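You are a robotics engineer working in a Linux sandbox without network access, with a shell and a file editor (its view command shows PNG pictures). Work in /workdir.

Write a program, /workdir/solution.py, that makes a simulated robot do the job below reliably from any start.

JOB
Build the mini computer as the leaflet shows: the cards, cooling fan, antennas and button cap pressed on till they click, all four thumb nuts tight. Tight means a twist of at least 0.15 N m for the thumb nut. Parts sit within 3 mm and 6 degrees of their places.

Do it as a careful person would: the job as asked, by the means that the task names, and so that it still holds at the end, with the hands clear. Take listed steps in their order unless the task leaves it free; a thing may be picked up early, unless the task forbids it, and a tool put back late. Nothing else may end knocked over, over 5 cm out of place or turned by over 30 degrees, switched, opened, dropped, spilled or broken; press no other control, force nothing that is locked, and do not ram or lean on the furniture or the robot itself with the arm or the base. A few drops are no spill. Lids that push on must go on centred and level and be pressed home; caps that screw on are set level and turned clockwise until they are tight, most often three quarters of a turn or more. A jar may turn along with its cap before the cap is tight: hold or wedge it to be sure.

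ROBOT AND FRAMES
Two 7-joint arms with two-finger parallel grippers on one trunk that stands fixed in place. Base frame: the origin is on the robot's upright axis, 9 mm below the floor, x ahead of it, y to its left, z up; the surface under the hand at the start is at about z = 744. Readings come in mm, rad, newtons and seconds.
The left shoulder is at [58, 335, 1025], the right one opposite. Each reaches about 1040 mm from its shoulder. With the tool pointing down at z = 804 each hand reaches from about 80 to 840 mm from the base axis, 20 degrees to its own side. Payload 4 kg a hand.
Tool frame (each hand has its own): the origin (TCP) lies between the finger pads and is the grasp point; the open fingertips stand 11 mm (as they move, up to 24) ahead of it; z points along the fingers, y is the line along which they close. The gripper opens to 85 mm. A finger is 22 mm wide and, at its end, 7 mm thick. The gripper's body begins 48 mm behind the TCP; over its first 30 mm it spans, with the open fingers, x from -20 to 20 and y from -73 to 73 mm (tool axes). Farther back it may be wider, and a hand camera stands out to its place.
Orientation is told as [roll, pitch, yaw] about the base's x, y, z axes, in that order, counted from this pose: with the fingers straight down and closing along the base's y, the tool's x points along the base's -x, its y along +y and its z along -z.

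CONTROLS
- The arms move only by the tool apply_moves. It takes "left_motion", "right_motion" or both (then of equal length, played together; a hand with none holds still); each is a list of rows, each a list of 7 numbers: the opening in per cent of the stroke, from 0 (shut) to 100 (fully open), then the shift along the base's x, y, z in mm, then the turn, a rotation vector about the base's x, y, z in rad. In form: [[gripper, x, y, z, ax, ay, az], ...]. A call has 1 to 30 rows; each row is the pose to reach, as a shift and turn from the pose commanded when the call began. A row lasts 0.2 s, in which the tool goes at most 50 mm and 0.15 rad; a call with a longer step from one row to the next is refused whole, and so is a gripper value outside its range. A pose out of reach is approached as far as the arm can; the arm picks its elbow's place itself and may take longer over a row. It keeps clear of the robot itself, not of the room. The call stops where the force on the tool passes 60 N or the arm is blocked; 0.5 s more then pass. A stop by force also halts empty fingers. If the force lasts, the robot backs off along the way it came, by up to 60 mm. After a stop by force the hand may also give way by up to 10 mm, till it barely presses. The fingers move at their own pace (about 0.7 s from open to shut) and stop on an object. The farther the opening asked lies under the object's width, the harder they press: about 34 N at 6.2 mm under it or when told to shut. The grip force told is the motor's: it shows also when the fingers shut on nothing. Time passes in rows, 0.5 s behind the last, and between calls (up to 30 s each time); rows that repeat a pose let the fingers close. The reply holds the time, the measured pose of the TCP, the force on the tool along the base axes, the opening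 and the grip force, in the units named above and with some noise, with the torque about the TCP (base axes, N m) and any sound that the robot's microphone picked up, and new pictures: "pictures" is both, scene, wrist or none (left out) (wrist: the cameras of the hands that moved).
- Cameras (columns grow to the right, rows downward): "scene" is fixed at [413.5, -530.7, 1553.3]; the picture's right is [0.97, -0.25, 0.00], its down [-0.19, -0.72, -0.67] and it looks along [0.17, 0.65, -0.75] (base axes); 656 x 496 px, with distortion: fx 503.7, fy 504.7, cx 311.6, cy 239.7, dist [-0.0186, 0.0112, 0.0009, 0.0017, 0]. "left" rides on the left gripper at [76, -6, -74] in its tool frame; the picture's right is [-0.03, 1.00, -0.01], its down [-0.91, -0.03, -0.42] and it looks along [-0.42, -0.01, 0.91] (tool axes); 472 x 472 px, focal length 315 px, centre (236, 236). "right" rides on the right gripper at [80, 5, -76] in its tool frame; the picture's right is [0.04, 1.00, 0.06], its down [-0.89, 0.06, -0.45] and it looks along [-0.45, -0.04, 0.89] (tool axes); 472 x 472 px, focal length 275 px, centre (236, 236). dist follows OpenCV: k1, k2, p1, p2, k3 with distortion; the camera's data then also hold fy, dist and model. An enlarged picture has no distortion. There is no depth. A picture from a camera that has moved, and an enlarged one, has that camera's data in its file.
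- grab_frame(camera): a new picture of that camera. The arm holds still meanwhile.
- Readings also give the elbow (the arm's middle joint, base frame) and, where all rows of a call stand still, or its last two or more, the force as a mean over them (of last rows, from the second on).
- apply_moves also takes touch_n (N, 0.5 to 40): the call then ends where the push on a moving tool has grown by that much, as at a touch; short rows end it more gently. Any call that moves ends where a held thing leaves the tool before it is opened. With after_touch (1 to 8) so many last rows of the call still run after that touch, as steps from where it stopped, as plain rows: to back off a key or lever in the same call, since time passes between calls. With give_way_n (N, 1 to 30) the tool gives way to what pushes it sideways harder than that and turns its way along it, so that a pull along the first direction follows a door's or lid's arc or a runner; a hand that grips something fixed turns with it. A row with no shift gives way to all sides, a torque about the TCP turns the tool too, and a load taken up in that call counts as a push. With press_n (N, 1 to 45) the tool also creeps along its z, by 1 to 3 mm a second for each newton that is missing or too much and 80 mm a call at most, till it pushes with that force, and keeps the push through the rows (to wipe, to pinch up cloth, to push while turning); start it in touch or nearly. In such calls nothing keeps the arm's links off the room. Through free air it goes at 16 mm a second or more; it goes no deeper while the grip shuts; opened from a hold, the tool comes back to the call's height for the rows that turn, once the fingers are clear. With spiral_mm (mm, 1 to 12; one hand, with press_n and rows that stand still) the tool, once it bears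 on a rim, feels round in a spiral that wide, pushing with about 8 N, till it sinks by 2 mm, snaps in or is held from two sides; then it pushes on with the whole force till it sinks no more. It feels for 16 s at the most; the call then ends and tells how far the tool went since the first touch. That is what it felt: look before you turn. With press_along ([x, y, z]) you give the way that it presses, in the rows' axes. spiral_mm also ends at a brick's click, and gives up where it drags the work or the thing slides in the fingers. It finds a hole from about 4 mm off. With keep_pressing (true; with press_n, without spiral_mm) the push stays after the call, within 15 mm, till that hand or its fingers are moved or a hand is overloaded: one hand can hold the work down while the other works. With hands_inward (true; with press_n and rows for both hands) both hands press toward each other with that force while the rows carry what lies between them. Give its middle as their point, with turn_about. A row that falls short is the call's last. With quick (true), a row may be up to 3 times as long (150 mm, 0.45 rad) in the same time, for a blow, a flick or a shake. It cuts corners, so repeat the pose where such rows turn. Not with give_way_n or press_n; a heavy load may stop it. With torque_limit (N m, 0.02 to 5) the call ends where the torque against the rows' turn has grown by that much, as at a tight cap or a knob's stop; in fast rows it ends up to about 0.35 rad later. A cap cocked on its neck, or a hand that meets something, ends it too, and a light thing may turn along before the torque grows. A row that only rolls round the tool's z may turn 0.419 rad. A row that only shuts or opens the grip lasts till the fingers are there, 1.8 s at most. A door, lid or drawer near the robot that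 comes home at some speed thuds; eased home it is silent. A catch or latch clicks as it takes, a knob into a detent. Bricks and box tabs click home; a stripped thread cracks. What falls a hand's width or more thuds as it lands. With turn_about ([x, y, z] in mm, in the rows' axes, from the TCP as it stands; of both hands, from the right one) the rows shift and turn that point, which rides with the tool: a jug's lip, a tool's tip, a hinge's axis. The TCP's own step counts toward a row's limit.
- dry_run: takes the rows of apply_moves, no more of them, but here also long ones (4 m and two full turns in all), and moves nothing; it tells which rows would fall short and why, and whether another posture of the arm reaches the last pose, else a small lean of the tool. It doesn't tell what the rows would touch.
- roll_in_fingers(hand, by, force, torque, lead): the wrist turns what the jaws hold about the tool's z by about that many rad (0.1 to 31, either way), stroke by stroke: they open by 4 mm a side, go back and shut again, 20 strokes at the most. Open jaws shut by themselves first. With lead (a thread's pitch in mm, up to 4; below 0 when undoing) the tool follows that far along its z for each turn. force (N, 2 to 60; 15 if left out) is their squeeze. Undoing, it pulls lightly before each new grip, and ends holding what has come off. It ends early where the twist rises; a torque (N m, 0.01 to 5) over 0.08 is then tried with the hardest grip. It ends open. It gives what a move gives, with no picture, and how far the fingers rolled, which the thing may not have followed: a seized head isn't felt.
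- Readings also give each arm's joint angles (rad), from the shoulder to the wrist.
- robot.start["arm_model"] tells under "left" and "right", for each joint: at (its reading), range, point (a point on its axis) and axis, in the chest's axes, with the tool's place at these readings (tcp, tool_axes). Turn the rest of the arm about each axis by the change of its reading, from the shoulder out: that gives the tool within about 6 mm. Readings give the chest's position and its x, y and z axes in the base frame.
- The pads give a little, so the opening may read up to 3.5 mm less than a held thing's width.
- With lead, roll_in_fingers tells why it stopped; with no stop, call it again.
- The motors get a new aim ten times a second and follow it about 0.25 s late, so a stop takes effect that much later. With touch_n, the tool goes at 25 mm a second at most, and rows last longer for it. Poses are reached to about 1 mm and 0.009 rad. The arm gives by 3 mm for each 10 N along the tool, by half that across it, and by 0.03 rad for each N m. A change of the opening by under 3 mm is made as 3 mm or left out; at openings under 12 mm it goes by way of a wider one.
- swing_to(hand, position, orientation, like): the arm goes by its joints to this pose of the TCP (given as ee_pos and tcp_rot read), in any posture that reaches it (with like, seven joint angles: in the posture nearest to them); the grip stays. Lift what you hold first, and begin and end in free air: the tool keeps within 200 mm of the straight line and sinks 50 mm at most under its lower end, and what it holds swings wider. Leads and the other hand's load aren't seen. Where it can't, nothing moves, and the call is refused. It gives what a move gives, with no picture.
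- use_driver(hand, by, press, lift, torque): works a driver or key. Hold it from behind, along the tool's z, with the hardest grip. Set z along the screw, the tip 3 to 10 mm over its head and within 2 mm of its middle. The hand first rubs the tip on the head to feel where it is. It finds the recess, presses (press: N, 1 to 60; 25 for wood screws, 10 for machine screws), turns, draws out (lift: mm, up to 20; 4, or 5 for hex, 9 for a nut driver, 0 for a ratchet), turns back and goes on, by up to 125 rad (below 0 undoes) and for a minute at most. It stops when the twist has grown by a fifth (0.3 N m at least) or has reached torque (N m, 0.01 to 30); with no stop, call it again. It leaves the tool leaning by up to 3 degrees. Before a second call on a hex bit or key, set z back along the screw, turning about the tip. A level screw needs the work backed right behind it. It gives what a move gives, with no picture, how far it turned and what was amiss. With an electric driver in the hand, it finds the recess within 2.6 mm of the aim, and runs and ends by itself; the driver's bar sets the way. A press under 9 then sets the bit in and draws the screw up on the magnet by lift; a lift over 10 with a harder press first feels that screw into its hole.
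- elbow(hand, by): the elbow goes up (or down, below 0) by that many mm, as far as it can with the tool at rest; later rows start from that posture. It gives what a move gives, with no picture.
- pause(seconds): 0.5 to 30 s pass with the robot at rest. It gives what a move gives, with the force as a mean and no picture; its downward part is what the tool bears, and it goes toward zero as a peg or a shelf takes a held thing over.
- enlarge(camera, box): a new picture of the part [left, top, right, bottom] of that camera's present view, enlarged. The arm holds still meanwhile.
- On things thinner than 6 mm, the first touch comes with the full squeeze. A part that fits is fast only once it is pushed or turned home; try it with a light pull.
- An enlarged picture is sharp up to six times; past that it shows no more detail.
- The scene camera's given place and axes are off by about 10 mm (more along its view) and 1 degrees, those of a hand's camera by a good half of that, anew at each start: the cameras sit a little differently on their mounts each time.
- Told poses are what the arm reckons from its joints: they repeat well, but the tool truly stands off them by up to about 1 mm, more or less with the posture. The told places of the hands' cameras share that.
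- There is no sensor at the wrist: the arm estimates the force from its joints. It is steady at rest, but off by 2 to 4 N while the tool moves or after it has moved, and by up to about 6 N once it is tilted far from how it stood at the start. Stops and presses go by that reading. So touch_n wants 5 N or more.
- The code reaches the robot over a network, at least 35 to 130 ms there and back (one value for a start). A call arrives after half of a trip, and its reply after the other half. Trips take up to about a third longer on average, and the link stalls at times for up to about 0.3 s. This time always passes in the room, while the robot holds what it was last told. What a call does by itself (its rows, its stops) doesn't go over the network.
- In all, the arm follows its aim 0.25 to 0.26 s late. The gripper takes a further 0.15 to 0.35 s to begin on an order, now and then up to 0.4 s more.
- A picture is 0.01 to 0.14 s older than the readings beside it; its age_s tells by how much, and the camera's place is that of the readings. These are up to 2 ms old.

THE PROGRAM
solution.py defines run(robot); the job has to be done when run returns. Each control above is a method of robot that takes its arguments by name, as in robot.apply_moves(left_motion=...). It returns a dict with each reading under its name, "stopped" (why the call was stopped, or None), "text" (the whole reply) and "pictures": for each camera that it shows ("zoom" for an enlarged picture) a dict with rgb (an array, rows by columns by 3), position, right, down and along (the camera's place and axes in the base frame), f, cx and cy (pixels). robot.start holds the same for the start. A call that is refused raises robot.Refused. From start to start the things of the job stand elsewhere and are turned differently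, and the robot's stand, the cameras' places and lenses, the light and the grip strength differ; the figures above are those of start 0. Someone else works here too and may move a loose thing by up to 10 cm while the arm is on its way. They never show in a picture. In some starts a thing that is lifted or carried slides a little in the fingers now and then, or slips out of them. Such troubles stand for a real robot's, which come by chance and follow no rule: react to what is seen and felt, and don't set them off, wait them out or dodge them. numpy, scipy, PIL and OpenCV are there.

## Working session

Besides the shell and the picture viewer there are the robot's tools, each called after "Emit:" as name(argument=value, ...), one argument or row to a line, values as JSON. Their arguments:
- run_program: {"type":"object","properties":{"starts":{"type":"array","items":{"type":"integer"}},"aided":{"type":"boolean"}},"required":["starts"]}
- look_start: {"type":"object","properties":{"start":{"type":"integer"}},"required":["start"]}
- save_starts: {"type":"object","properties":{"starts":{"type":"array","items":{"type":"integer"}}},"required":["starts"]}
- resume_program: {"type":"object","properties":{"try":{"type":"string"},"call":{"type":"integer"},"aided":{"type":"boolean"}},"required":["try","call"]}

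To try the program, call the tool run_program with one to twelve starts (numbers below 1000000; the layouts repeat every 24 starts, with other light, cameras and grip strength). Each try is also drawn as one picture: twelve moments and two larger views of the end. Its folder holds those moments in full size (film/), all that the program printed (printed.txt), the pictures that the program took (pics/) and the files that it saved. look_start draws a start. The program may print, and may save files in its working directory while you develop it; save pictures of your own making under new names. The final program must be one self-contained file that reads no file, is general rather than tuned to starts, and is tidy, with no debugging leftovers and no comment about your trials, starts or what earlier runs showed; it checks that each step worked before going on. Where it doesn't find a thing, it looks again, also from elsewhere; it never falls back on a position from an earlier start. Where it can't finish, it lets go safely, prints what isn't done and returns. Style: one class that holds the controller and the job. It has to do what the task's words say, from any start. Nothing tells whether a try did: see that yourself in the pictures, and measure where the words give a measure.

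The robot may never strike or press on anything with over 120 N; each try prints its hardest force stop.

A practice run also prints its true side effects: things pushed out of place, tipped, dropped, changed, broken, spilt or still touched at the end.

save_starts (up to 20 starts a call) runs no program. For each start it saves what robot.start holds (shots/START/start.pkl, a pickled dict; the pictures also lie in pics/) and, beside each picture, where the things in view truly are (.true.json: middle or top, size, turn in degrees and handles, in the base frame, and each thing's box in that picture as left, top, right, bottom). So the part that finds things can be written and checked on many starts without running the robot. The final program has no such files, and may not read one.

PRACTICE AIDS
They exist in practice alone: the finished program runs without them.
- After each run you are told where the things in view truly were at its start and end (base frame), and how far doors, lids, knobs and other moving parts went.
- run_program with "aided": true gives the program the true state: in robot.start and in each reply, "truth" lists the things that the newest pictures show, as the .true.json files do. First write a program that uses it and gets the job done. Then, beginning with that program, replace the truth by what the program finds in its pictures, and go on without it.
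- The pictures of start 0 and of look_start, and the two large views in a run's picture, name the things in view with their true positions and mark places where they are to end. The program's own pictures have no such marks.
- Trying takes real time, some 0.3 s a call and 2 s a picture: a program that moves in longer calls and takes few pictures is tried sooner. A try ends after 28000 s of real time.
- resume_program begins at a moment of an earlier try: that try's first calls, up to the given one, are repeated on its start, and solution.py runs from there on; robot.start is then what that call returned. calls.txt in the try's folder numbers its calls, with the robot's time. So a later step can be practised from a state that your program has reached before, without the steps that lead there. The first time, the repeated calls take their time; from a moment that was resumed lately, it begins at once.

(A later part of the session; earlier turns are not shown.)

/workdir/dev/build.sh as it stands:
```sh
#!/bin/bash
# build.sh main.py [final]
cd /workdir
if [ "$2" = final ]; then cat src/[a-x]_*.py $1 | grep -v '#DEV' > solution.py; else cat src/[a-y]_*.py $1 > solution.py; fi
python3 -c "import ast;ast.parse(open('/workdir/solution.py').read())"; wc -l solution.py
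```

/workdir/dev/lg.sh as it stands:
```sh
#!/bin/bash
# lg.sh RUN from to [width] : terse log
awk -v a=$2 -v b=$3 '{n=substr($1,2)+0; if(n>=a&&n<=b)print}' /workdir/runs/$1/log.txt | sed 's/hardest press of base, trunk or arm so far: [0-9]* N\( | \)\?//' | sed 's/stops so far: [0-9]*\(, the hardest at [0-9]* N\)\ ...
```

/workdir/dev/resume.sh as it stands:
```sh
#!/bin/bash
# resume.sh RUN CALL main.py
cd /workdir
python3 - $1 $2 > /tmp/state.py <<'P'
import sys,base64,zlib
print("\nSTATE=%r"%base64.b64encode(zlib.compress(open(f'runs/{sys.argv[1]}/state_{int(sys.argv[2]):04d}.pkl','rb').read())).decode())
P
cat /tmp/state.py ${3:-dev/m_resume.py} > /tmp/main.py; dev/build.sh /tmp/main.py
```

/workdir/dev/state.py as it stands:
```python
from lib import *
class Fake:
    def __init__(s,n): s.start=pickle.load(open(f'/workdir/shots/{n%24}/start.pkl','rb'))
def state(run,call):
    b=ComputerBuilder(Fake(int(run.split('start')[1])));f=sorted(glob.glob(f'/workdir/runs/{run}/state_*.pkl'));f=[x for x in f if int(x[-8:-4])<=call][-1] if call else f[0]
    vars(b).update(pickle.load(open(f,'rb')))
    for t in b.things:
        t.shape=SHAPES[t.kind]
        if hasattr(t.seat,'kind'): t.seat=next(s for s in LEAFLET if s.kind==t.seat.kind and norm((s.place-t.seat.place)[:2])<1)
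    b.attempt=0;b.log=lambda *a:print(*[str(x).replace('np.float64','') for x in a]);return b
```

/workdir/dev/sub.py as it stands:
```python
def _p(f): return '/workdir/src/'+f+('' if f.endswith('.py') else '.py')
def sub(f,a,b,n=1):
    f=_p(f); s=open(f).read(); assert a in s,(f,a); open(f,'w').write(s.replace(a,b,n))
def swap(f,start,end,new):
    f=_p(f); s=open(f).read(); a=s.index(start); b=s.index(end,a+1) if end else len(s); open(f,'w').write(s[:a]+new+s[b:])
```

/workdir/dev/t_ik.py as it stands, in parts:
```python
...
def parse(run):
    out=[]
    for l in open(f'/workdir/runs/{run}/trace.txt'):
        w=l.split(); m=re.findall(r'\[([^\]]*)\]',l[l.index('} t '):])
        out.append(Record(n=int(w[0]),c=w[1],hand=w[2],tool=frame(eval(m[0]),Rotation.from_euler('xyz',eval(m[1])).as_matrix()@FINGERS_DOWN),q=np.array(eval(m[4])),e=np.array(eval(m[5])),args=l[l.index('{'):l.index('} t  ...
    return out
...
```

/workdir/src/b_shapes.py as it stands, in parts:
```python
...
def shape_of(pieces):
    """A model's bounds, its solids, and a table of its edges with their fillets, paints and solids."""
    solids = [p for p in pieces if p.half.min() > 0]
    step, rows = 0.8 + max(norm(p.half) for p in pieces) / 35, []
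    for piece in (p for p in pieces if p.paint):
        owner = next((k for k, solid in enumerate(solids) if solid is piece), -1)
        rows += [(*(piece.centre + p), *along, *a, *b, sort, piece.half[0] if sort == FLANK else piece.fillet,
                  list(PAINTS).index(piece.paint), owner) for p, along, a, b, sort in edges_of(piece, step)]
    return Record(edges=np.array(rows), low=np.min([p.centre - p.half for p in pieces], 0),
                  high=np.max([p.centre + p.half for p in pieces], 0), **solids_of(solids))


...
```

```bash
cd /workdir/dev && cat > e.py <<'E'
from sub import *
sub('b_shapes','''Record(edges=np.array(rows), low=np.min''','''Record(edges=np.reshape(rows, (-1, 16)), low=np.min''')
E
python3 e.py; (timeout 575 python3 -u t_hunt.py '^(?!.*(stick|card) ([6-9][0-9]|[0-9]{3})$)(?!processor ([6-9][0-9]|[0-9]{3})$)(?!antenna (5[6-9][0-9]|6..)$)' 027_start8 027_start22 027_start10 027_start4 > /tmp/h1.txt 2>&1); paste <(cut -d'|' -f1-3 /tmp/h0.txt) <(cut -d'|' -f2-3 /tmp/h1.txt | sed 's/^/ ==> /') | cut -c1-150
```

```text
8 v42 proces W3 9s | 0.28 t179/171 e94 | 0.26 t5/171 e97 	 ==>  0.36 t133/171 e69 | 0.11 t13/171 e17 
8 v45 proces C3 9s | 0.11 t77/171 e94 | 0.10 t1/171 e94 	 ==>  0.09 t69/171 e90 | 0.08 t50/171 e100 
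8 v48 proces C3 9s | 0.25 t104/171 e66 | 0.17 t87/171 e69 	 ==>  0.20 t82/171 e67 | 0.07 t2/171 e78 
8 v51 proces C3 9s | 0.10 t1/171 e78 | 0.06 t9/171 e58 	 ==>  0.07 t1/171 e78 | 0.06 t37/171 e56 
8 v54 proces C3 10s | 0.07 t15/171 e17 | 0.07 t21/171 e30 	 ==>  0.07 t15/171 e17 | 0.07 t6/171 e5 
8 v407 spacer W3 8s | 0.47 t1/0 e1 | 0.18 t79/0 e122 	 ==>  0.47 t1/0 e1 | 0.16 t89/0 e188 
8 v410 spacer C3 6s | 0.56 t0/0 e0 | 0.35 t0/0 e8 	 ==>  0.56 t0/0 e0 | 0.35 t0/0 e8 
8 v438 spacer W3 8s | 0.72 t0/0 e0 | 0.25 t89/0 e109 	 ==>  0.72 t0/0 e0 | 0.26 t68/0 e93 
8 v441 spacer C3 7s | 0.79 t0/0 e0 | 0.44 t9/0 e3 	 ==>  0.79 t0/0 e0 | 0.44 t9/0 e3 
8 v532 antenn W3 9s | 0.71 t0 | 0.51 t88 	 ==>  0.42 t93 | 0.14 t83 
8 v535 antenn C3 8s | 0.05 t70 | 0.04 t69 	 ==>  0.09 t80 | 0.05 t69 
8 v538 antenn C3 8s | 0.05 t41 | 0.04 t59 	 ==>  0.04 t138 
8 v541 antenn C3 8s | 0.49 t92 | 0.16 t92 	 ==>  0.49 t92 | 0.16 t92 
8 v555 antenn W3 8s | 0.46 t92 | 0.38 t89 	 ==>  0.40 t92 | 0.34 t90 
8 v558 antenn C3 8s | 0.43 t93 | 0.27 t93 	 ==>  0.26 t93 | 0.24 t102 
22 v46 memory W3 17s | 0.42 t100/102 e1 | 0.19 t76/102 e9 	 ==>  0.42 t100/102 e1 | 0.19 t76/102 e9 
22 v49 memory C3 13s | 0.56 t103/102 e0 | 0.22 t77/102 e8 	 ==>  0.56 t103/102 e0 | 0.22 t77/102 e8 
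22 v90 heat s W3 9s | 0.58 t6/0 e3 | 0.20 t86/0 e155 	 ==>  0.58 t174/0 e3 | 0.58 t6/0 e3 
22 v93 heat s C3 5s | 0.59 t1/0 e1 	 ==>  0.59 t1/0 e1 
22 v158 thumb  W3 4s | 0.58 t6/0 e45 | 0.37 t78/0 e6 	 ==>  0.58 t6/0 e45 | 0.33 t51/0 e45 
22 v161 thumb  C3 4s | 0.78 t0/0 e45 	 ==>  0.78 t0/0 e45 
22 v168 thumb  W3 7s | 0.58 t89/90 e1 | 0.19 t34/90 e4 	 ==>  0.58 t89/90 e1 | 0.19 t34/90 e4 
22 v171 thumb  C3 7s | 0.71 t90/90 e0 | 0.31 t48/90 e1 	 ==>  0.71 t90/90 e0 | 0.31 t48/90 e1 
22 v216 thumb  W3 7s | 0.64 t89/90 e0 | 0.18 t77/0 e9 	 ==>  0.64 t89/90 e0 | 0.07 t71/0 e96 
22 v219 thumb  C3 5s | 0.72 t90/90 e1 | 0.16 t36/90 e1 	 ==>  0.72 t90/90 e1 | 0.16 t36/90 e1 
22 v241 button W3 2s | 0.68 t177 | 0.65 t3 	 ==>  0.68 t177 
22 v244 button C3 4s | 0.73 t1 | 0.46 t66 	 ==>  0.73 t179 | 0.46 t66 
22 v274 button W3 7s | 0.66 t180 | 0.63 t2 	 ==>  0.66 t180 | 0.28 t172 
22 v277 button C3 4s | 0.69 t1 | 0.67 t180 	 ==>  0.69 t179 | 0.42 t62 
10 v38 proces W3 9s | 0.35 t1/0 e1 | 0.14 t35/0 e119 	 ==>  0.35 t1/0 e1 | 0.10 t8/0 e157 
10 v41 proces C3 8s | 0.55 t0/0 e1 | 0.11 t63/0 e15 	 ==>  0.55 t0/0 e1 | 0.11 t63/0 e15 
10 v55 memory W3 17s | 0.55 t112/112 e1 | 0.23 t62/112 e9 	 ==>  0.57 t112/112 e1 | 0.15 t132/112 e130 
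10 v58 memory C3 17s | 0.69 t112/112 e1 | 0.32 t61/112 e10 	 ==>  0.71 t112/112 e1 | 0.32 t61/112 e10 
10 v102 spacer W3 8s | 0.74 t89/90 e1 | 0.25 t90/0 e116 	 ==>  0.74 t89/90 e1 | 0.38 t88/90 e209 
10 v105 spacer C3 5s | 0.66 t90/90 e1 | 0.24 t90/90 e9 	 ==>  0.66 t90/90 e1 | 0.24 t90/90 e9 
10 v163 thumb  W3 2s | 0.58 t5/0 e1 | 0.40 t48/0 e3 	 ==>  0.58 t5/0 e1 | 0.40 t48/0 e3 
10 v166 thumb  C3 5s | 0.79 t0/0 e0 	 ==>  0.79 t0/0 e0 
10 v182 thumb  W3 7s | 0.59 t11/0 e150 | 0.41 t52/0 e150 	 ==>  0.59 t11/0 e150 | 0.41 t52/0 e150 
10 v185 thumb  C3 5s | 0.75 t1/0 e150 	 ==>  0.75 t1/0 e150 
10 v218 button W3 3s | 0.57 t1 | 0.49 t31 	 ==>  0.57 t179 | 0.49 t149 
10 v221 button C3 5s | 0.70 t180 | 0.69 t1 	 ==>  0.70 t180 | 0.34 t112 
4 v37 proces W3 10s | 0.35 t180/0 e188 | 0.29 t1/0 e1 	 ==>  0.29 t1/0 e1 | 0.16 t7/0 e119 
4 v40 proces C3 10s | 0.10 t64/0 e195 | 0.08 t0/0 e189 	 ==>  0.06 t25/0 e193 | 0.05 t65/0 e202 
4 v43 proces C3 8s | 0.37 t0/0 e1 | 0.03 t46/0 e44 	 ==>  0.37 t0/0 e1 | 0.03 t46/0 e44 
4 v57 memory W3 15s | 0.46 t64/68 e2 | 0.14 t25/68 e147 	 ==>  0.46 t64/68 e2 | 0.13 t31/68 e142 
4 v110 coolin W3 9s | 0.66 t11/11 e1 | 0.14 t88/11 e177 	 ==>  0.66 t11/11 e1 | 0.21 t99/11 e113 
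4 v113 coolin C3 9s | 0.57 t11/11 e1 | 0.15 t24/11 e5 	 ==>  0.57 t11/11 e1 | 0.10 t66/11 e81 
4 v169 thumb  W3 6s | 0.72 t1/0 e2 | 0.38 t66/0 e3 	 ==>  0.72 t1/0 e2 | 0.38 t66/0 e3 
4 v172 thumb  C3 5s | 0.78 t1/0 e1 	 ==>  0.78 t1/0 e1 
4 v214 button W3 3s 	 ==>  0.09 t94 | 0.06 t75 
4 v222 button W8 20s | 0.58 t87 | 0.52 t14 	 ==>  0.58 t93 | 0.52 t166 
4 v225 button C3 4s | 0.63 t85 | 0.41 t25 	 ==>  0.63 t85 | 0.41 t25 
4 v231 button W3 5s | 0.60 t88 | 0.53 t55 	 ==>  0.60 t92 | 0.52 t137 
4 v234 button C3 5s | 0.64 t86 | 0.20 t32 	 ==>  0.64 t86 | 0.20 t148 
```

```bash
cd /workdir; ls runs/027_start14/state_* | sed 's/.*state_//' | tr '\n' ' '; dev/lg.sh 027_start14 240 300 150 | head -40; dev/resume.sh 027_start14 287; cat dev/m_slips.py
```

```text
0050.pkl 0097.pkl 0123.pkl 0145.pkl 0203.pkl 0226.pkl 0245.pkl 0272.pkl 0287.pkl 0330.pkl 0348.pkl 0382.pkl 0400.pkl 0434.pkl 0452.pkl 0486.pkl 0504.pkl 0538.pkl 0556.pkl 0595.pkl 0609.pkl 0652.pkl 0678.pkl 0703.pkl 0731.pkl 0756.pkl 0777.pkl 0799.pkl 0819.pkl 0840.pkl 0861.pkl 0883.pkl 0906.pkl 0928.pkl 0947.pkl 0984.pkl 0999.pkl 1034.pkl [240 v69] work main board [-1.69 -2.03] 0.46 0.36 0.91 381
[243 v69] apply_moves heard: snap
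[243 v69] touch [0.74 0.87 1.39] [-2.5, -0.9, 5.3]
[245 v69] ===== heat sink
[245 v69] plan left 2 0.11 [566.46 563.8  729.55] 3.13 [0. 0. 0.] 48.4
[250 v71] look heat sink [-0.44 -0.63 -0.43] 0.0 0.66 0.77 0.48 0.76 0.77
[255 v71] gripped 48.3 48.4 72.2 [-0.42  0.43 -0.04]
[257 v72] hold heat sink [-0.12 -0.   -0.3 ] -0.0 0.91 w 48.3
[261 v73] hold heat sink [ 0.79 -0.   -0.26] -0.0 0.91 w 48.3
[262 v74] work main board [-0.57  1.12] 0.02 0.45 0.83 339
[265 v74] touch [-0.25 -0.21 -0.93] [-2.3, -0.4, 1]
[272 v77] work main board [-0.07  0.02] -0.12 0.53 0.83 342
[272 v77] seated heat sink [-0.26  0.03 -1.02] 0.0 0.73 0.76 0.12 0.79 0.76
[272 v77] ===== cooling fan
[272 v77] plan left 2 0.05 [599.57 315.77 729.55] 2.34 [0. 0. 0.] 48.21
[276 v79] look cooling fan [-0.19  0.52 -0.83] 0.0 0.68 0.86 0.29 0.88 0.86
[281 v79] gripped 48.3 48.21 73.1 [0.11 0.11 1.28]
[283 v80] hold cooling fan [-0.2  -0.    0.11] 0.0 0.75 w 48.3
[284 v80] DROP cooling fan [597.9 292.2 860.3]
[285 v80] apply_moves heard: thud
[286 v80] TROUBLE dropped
[287 v80] ===== again
[294 v83] cooling fan [([583, 287, 735], 0, 0.59, 0.93), ([643, 166, 763], 80, 0.48, 0.54), ([689, 153, 746], 2, 0.29, 0.59), ([645, 165, 798], 88, 0.
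2022 solution.py
def run(robot):
    b=ComputerBuilder(robot);devmode(b,robot.start['left_ee_pos']);b.build()
```

Emit:
resume_program(
  try="027_start14",
  call=287,
  aided=true,
)

```text
start 14: the program ran to its end; ended at 2334 s after 425 calls; force stops 0; side effects: none; picture: runs/028_start14/film.png
truly, at the start (base frame, mm): base plate middle [632.0, 125.0, 768.0], turned 32.0 degrees; main board middle [365.0, 200.0, 738.0], turned -177.0 degrees; processor middle [655.0, -289.0, 747.0], turned -115.0 degrees; heat sink middle [567.0, 563.0, 741.0], turned -90.0 degrees; top plate middle [744.0, 332.0, 738.0], turned -76.0 degrees; spacer middle [514.0, -111.0, 751.0], turned -125.0 degrees; spacer middle [661.0, -206.0, 759.0], turned -163.0 degrees; spacer middle [530.0, -166.0, 751.0], turned -7.0 degrees; spacer middle [666.0, -345.0, 759.0], turned -153.0 degrees; memory stick middle [705.0, -116.0, 751.0], turned -81.0 degrees; memory stick middle [711.0, -152.0, 751.0], turned -81.0 degrees; storage card middle [716.0, -187.0, 751.0], turned -81.0 degrees; network card middle [637.0, -163.0, 751.0], turned -81.0 degrees; cooling fan middle [601.0, 315.0, 734.0], turned -136.0 degrees; thumb nut middle [493.0, -163.0, 734.0], turned -19.0 degrees; thumb nut middle [800.0, 51.0, 734.0], turned -131.0 degrees
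truly, at the end (base frame, mm): base plate middle [639.0, 120.0, 768.0], turned 57.0 degrees; main board middle [638.0, 121.0, 756.0], turned 57.0 degrees; top plate middle [639.0, 120.0, 802.0], turned 57.0 degrees; spacer middle [630.0, 211.0, 770.0], turned -128.0 degrees; spacer middle [726.0, 148.0, 770.0], turned -164.0 degrees; spacer middle [647.0, 29.0, 770.0], turned -157.0 degrees; thumb nut middle [630.0, 211.0, 801.0], turned -171.0 degrees; thumb nut middle [552.0, 92.0, 801.0], turned -43.0 degrees; thumb nut middle [726.0, 149.0, 801.0], turned -48.0 degrees; thumb nut middle [647.0, 29.0, 801.0], turned -160.0 degrees; antenna middle [612.0, 178.0, 834.0], turned 84.0 degrees; antenna middle [575.0, 122.0, 834.0], turned -141.0 degrees; button cap middle [684.0, 137.0, 802.0], turned -42.0 degrees; purple patch lead middle [490.0, -620.0, 732.0]; purple plug middle [558.0, -572.0, 735.0], turned -95.0 degrees
The computer is built.
```

```bash
cd /workdir; ls runs | tail -3; dev/lg.sh 028_start14 0 110 160 | head -60; grep -c snap runs/028_start14/log.txt; grep TROUBLE runs/028_start14/log.txt
```

```text
027_start5
027_start8
028_start14
4
```

```bash
cd /workdir; dev/lg.sh 028_start14 280 400 170 | head -50
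```

```text
[287 v-1] ===== cooling fan
[294 v2] work main board [0.19 0.16] 0.21 0.45 0.73 937
[294 v2] cooling fan [([583, 287, 735], 179, 0.62, 1.0), ([583, 287, 736], 179, 0.58, 0.91), ([645, 165, 798], 92, 0.39, 0.45), ([609, 142, 757], 69, 0.39, 0.44)]
[301 v5] cooling fan [([583, 287, 735], 180, 0.71, 0.95), ([583, 287, 735], 180, 0.69, 0.93), ([583, 287, 735], 180, 0.69, 0.93), ([583, 287, 735], 180, 0.69, 0.93)]
[301 v5] grasps 181
[301 v5] plan left 0 3.15 [583.36 287.35 741.1 ] -2.5 [-0. -0.  0.] 48.21
[305 v7] look cooling fan [-0.36 -0.65 -0.7 ] 178.53 0.64 0.8 178.53 0.8 0.29
[310 v7] gripped 48.3 48.21 72.8 [ 0.93 -0.22 -1.47]
[312 v8] hold cooling fan [ 1.11 -0.   -0.59] 0.0 0.68 w 48.3
[312 v8] hand over [460.     0.   879.55] [23.988037298275774, 96.62565228574854]
[318 v10] shown [ 0.8   0.11 -0.35] [ 0.04 -0.14  1.69] 0.57
[323 v10] gripped 48.3 48.21 71.2 [-0.3  -0.47  0.48]
[326 v11] hold cooling fan [-0.49  0.   -0.19] 0.0 0.54 w 48.3
[332 v12] hold cooling fan [-1.95  0.   -0.04] 0.0 0.83 w 48.3
[333 v13] work main board [ 0.51 -1.41] -0.25 0.54 0.83 245
[334 v14] mark heat sink [-0.3   0.12] -0.04 0.79 112
[337 v14] touch [0.18 0.52 0.93] [-2.1, -0.1, 5.8]
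[338 v14] apply_moves heard: snap
[338 v14] press 22 [625.8 106.5 799.1] [-1.7, -0.3, 21.5]
[341 v14] ===== spacer
[341 v14] plan left 2 0.1 [ 513.71 -110.95  729.55] 2.36 [0. 0. 0.] 13.55
[347 v16] look spacer [ 0.62  1.5  -0.46] 0.0 0.74 1.0 0.17 1.0 1.0
[352 v16] gripped 13.3 13.55 73.2 [-0.23 -0.35  0.75]
[354 v17] hold spacer [ 0.73 -0.    0.06] -0.0 1.0 w 13.3
[356 v18] hold spacer [0.28 0.   0.06] -0.0 1.0 w 13.3
[357 v19] work main board [0.13 2.54] 0.21 0.33 0.81 340
[358 v20] mark posts [ 1.34 -1.16] -0.0 0.95 81
[361 v20] touch [ 0.15 -0.03 -1.07] [-1.1, 0.8, 3.6]
[368 v23] work main board [ 0.15 -0.03] 0.04 0.49 0.9 208
[368 v23] seated spacer [ 0.03  0.88 -0.8 ] 0.0 0.66 0.93 0.19 0.93 0.93
[368 v23] ===== spacer
[368 v23] plan right 2 0.1 [ 529.12 -165.95  729.55] -2.88 [0. 0. 0.] 13.55
[374 v25] look spacer [0.63 0.15 1.06] 0.0 0.72 0.98 0.09 0.98 0.98
[379 v25] gripped 12.2 13.55 73.6 [-0.11 -0.36 -0.01]
[381 v26] hold spacer [ 0.22 -0.   -0.51] -0.0 1.0 w 12.2
[383 v27] hold spacer [0.02 0.   0.24] -0.0 0.97 w 12.2
[384 v28] work main board [ 0.81 -1.46] -0.42 0.46 0.9 208
[385 v29] mark posts [-0.67  0.94] -0.0 1.0 84
[388 v29] touch [ 0.66 -0.88  0.86] [-1.6, 0.2, 1.2]
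[395 v32] work main board [-0.49 -0.36] 0.26 0.38 0.94 156
[395 v32] seated spacer [ 0.57 -0.07  0.52] 0.0 0.66 0.94 0.05 0.94 0.94
[395 v32] ===== spacer
[395 v32] plan right 2 0.19 [ 665.12 -344.97  737.29] -3.14 [-0.   -0.15  0.  ] 13.55
[399 v34] look spacer [ 0.06 -0.21  0.8 ] 0.0 0.52 0.86 0.1 0.87 0.86
```

View /workdir/runs/028_start14/film.png

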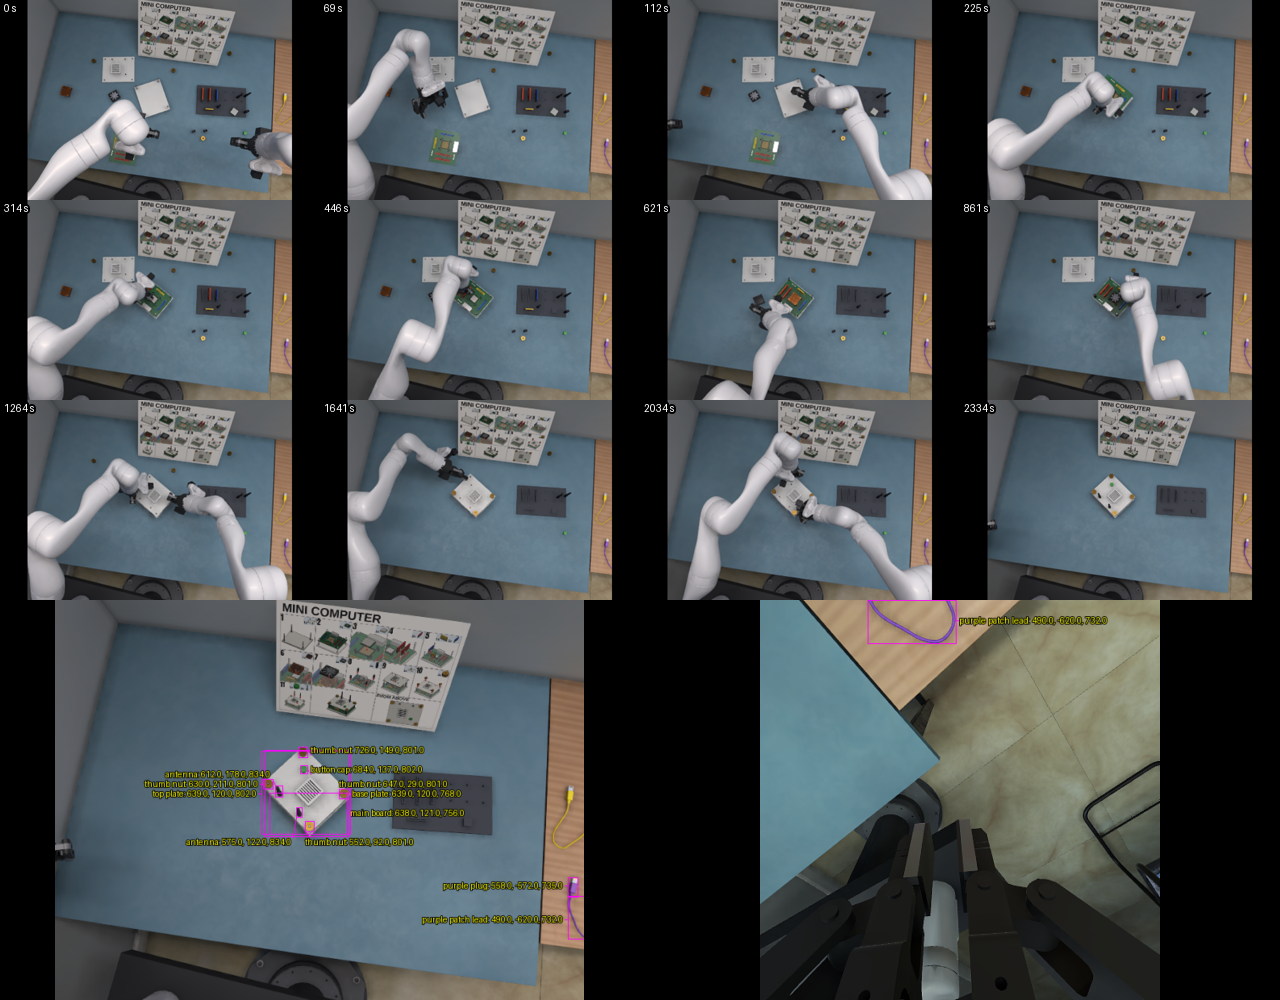

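```bash
cd /workdir; ls -l --time-style=full-iso runs/028_start14/state_* | awk '{print $7}' | sed -n '1p;$p'; cat src/z_run.py; dev/build.sh src/z_run.py final; python3 -m pyflakes solution.py 2>&1 | head; awk 'length>130{c++} length>m{m=length} END{print c,m}' solution.py; grep -n 'log(\|DEV\|snapshot\|\.info\|truth\|open(' solution.py | head; python3 - <<'E'
import re,ast
s=open('solution.py').read();t=ast.parse(s)
for n in ast.walk(t):
    if isinstance(n,ast.FunctionDef):
        if len(re.findall(r'\b'+n.name+r'\b',s))<2: print('unused def',n.name)
        st={x.id for x in ast.walk(n) if isinstance(x,ast.Name) and isinstance(x.ctx,ast.Store)}|{a.arg for a in n.args.args};ld={x.id for x in ast.walk(n) if isinstance(x,ast.Name) and isinstance(x.ctx,ast.Load)}
        if st-ld-{'_','self'}: print(n.name,st-ld)
for n in t.body:
    if isinstance(n,ast.Assign):
        for x in ast.walk(n.targets[0]):
            if isinstance(x,ast.Name) and len(re.findall(r'\b'+x.id+r'\b',s))<2: print('unused',x.id)
E
```

```text
01:10:08.061887966
02:38:11.148392620


def run(robot):
    ComputerBuilder(robot).build()
1944 solution.py
python3.13: No module named pyflakes
6 133
79:# A paint is the mix of log(red, green, blue) that is larger inside an outline than outside.
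381:        level = np.log(cv2.GaussianBlur(small, (0, 0), 0.8) + 10) @ MIXES[paint]
453:    logs = np.log(colours + 10)
unused def __init__
```

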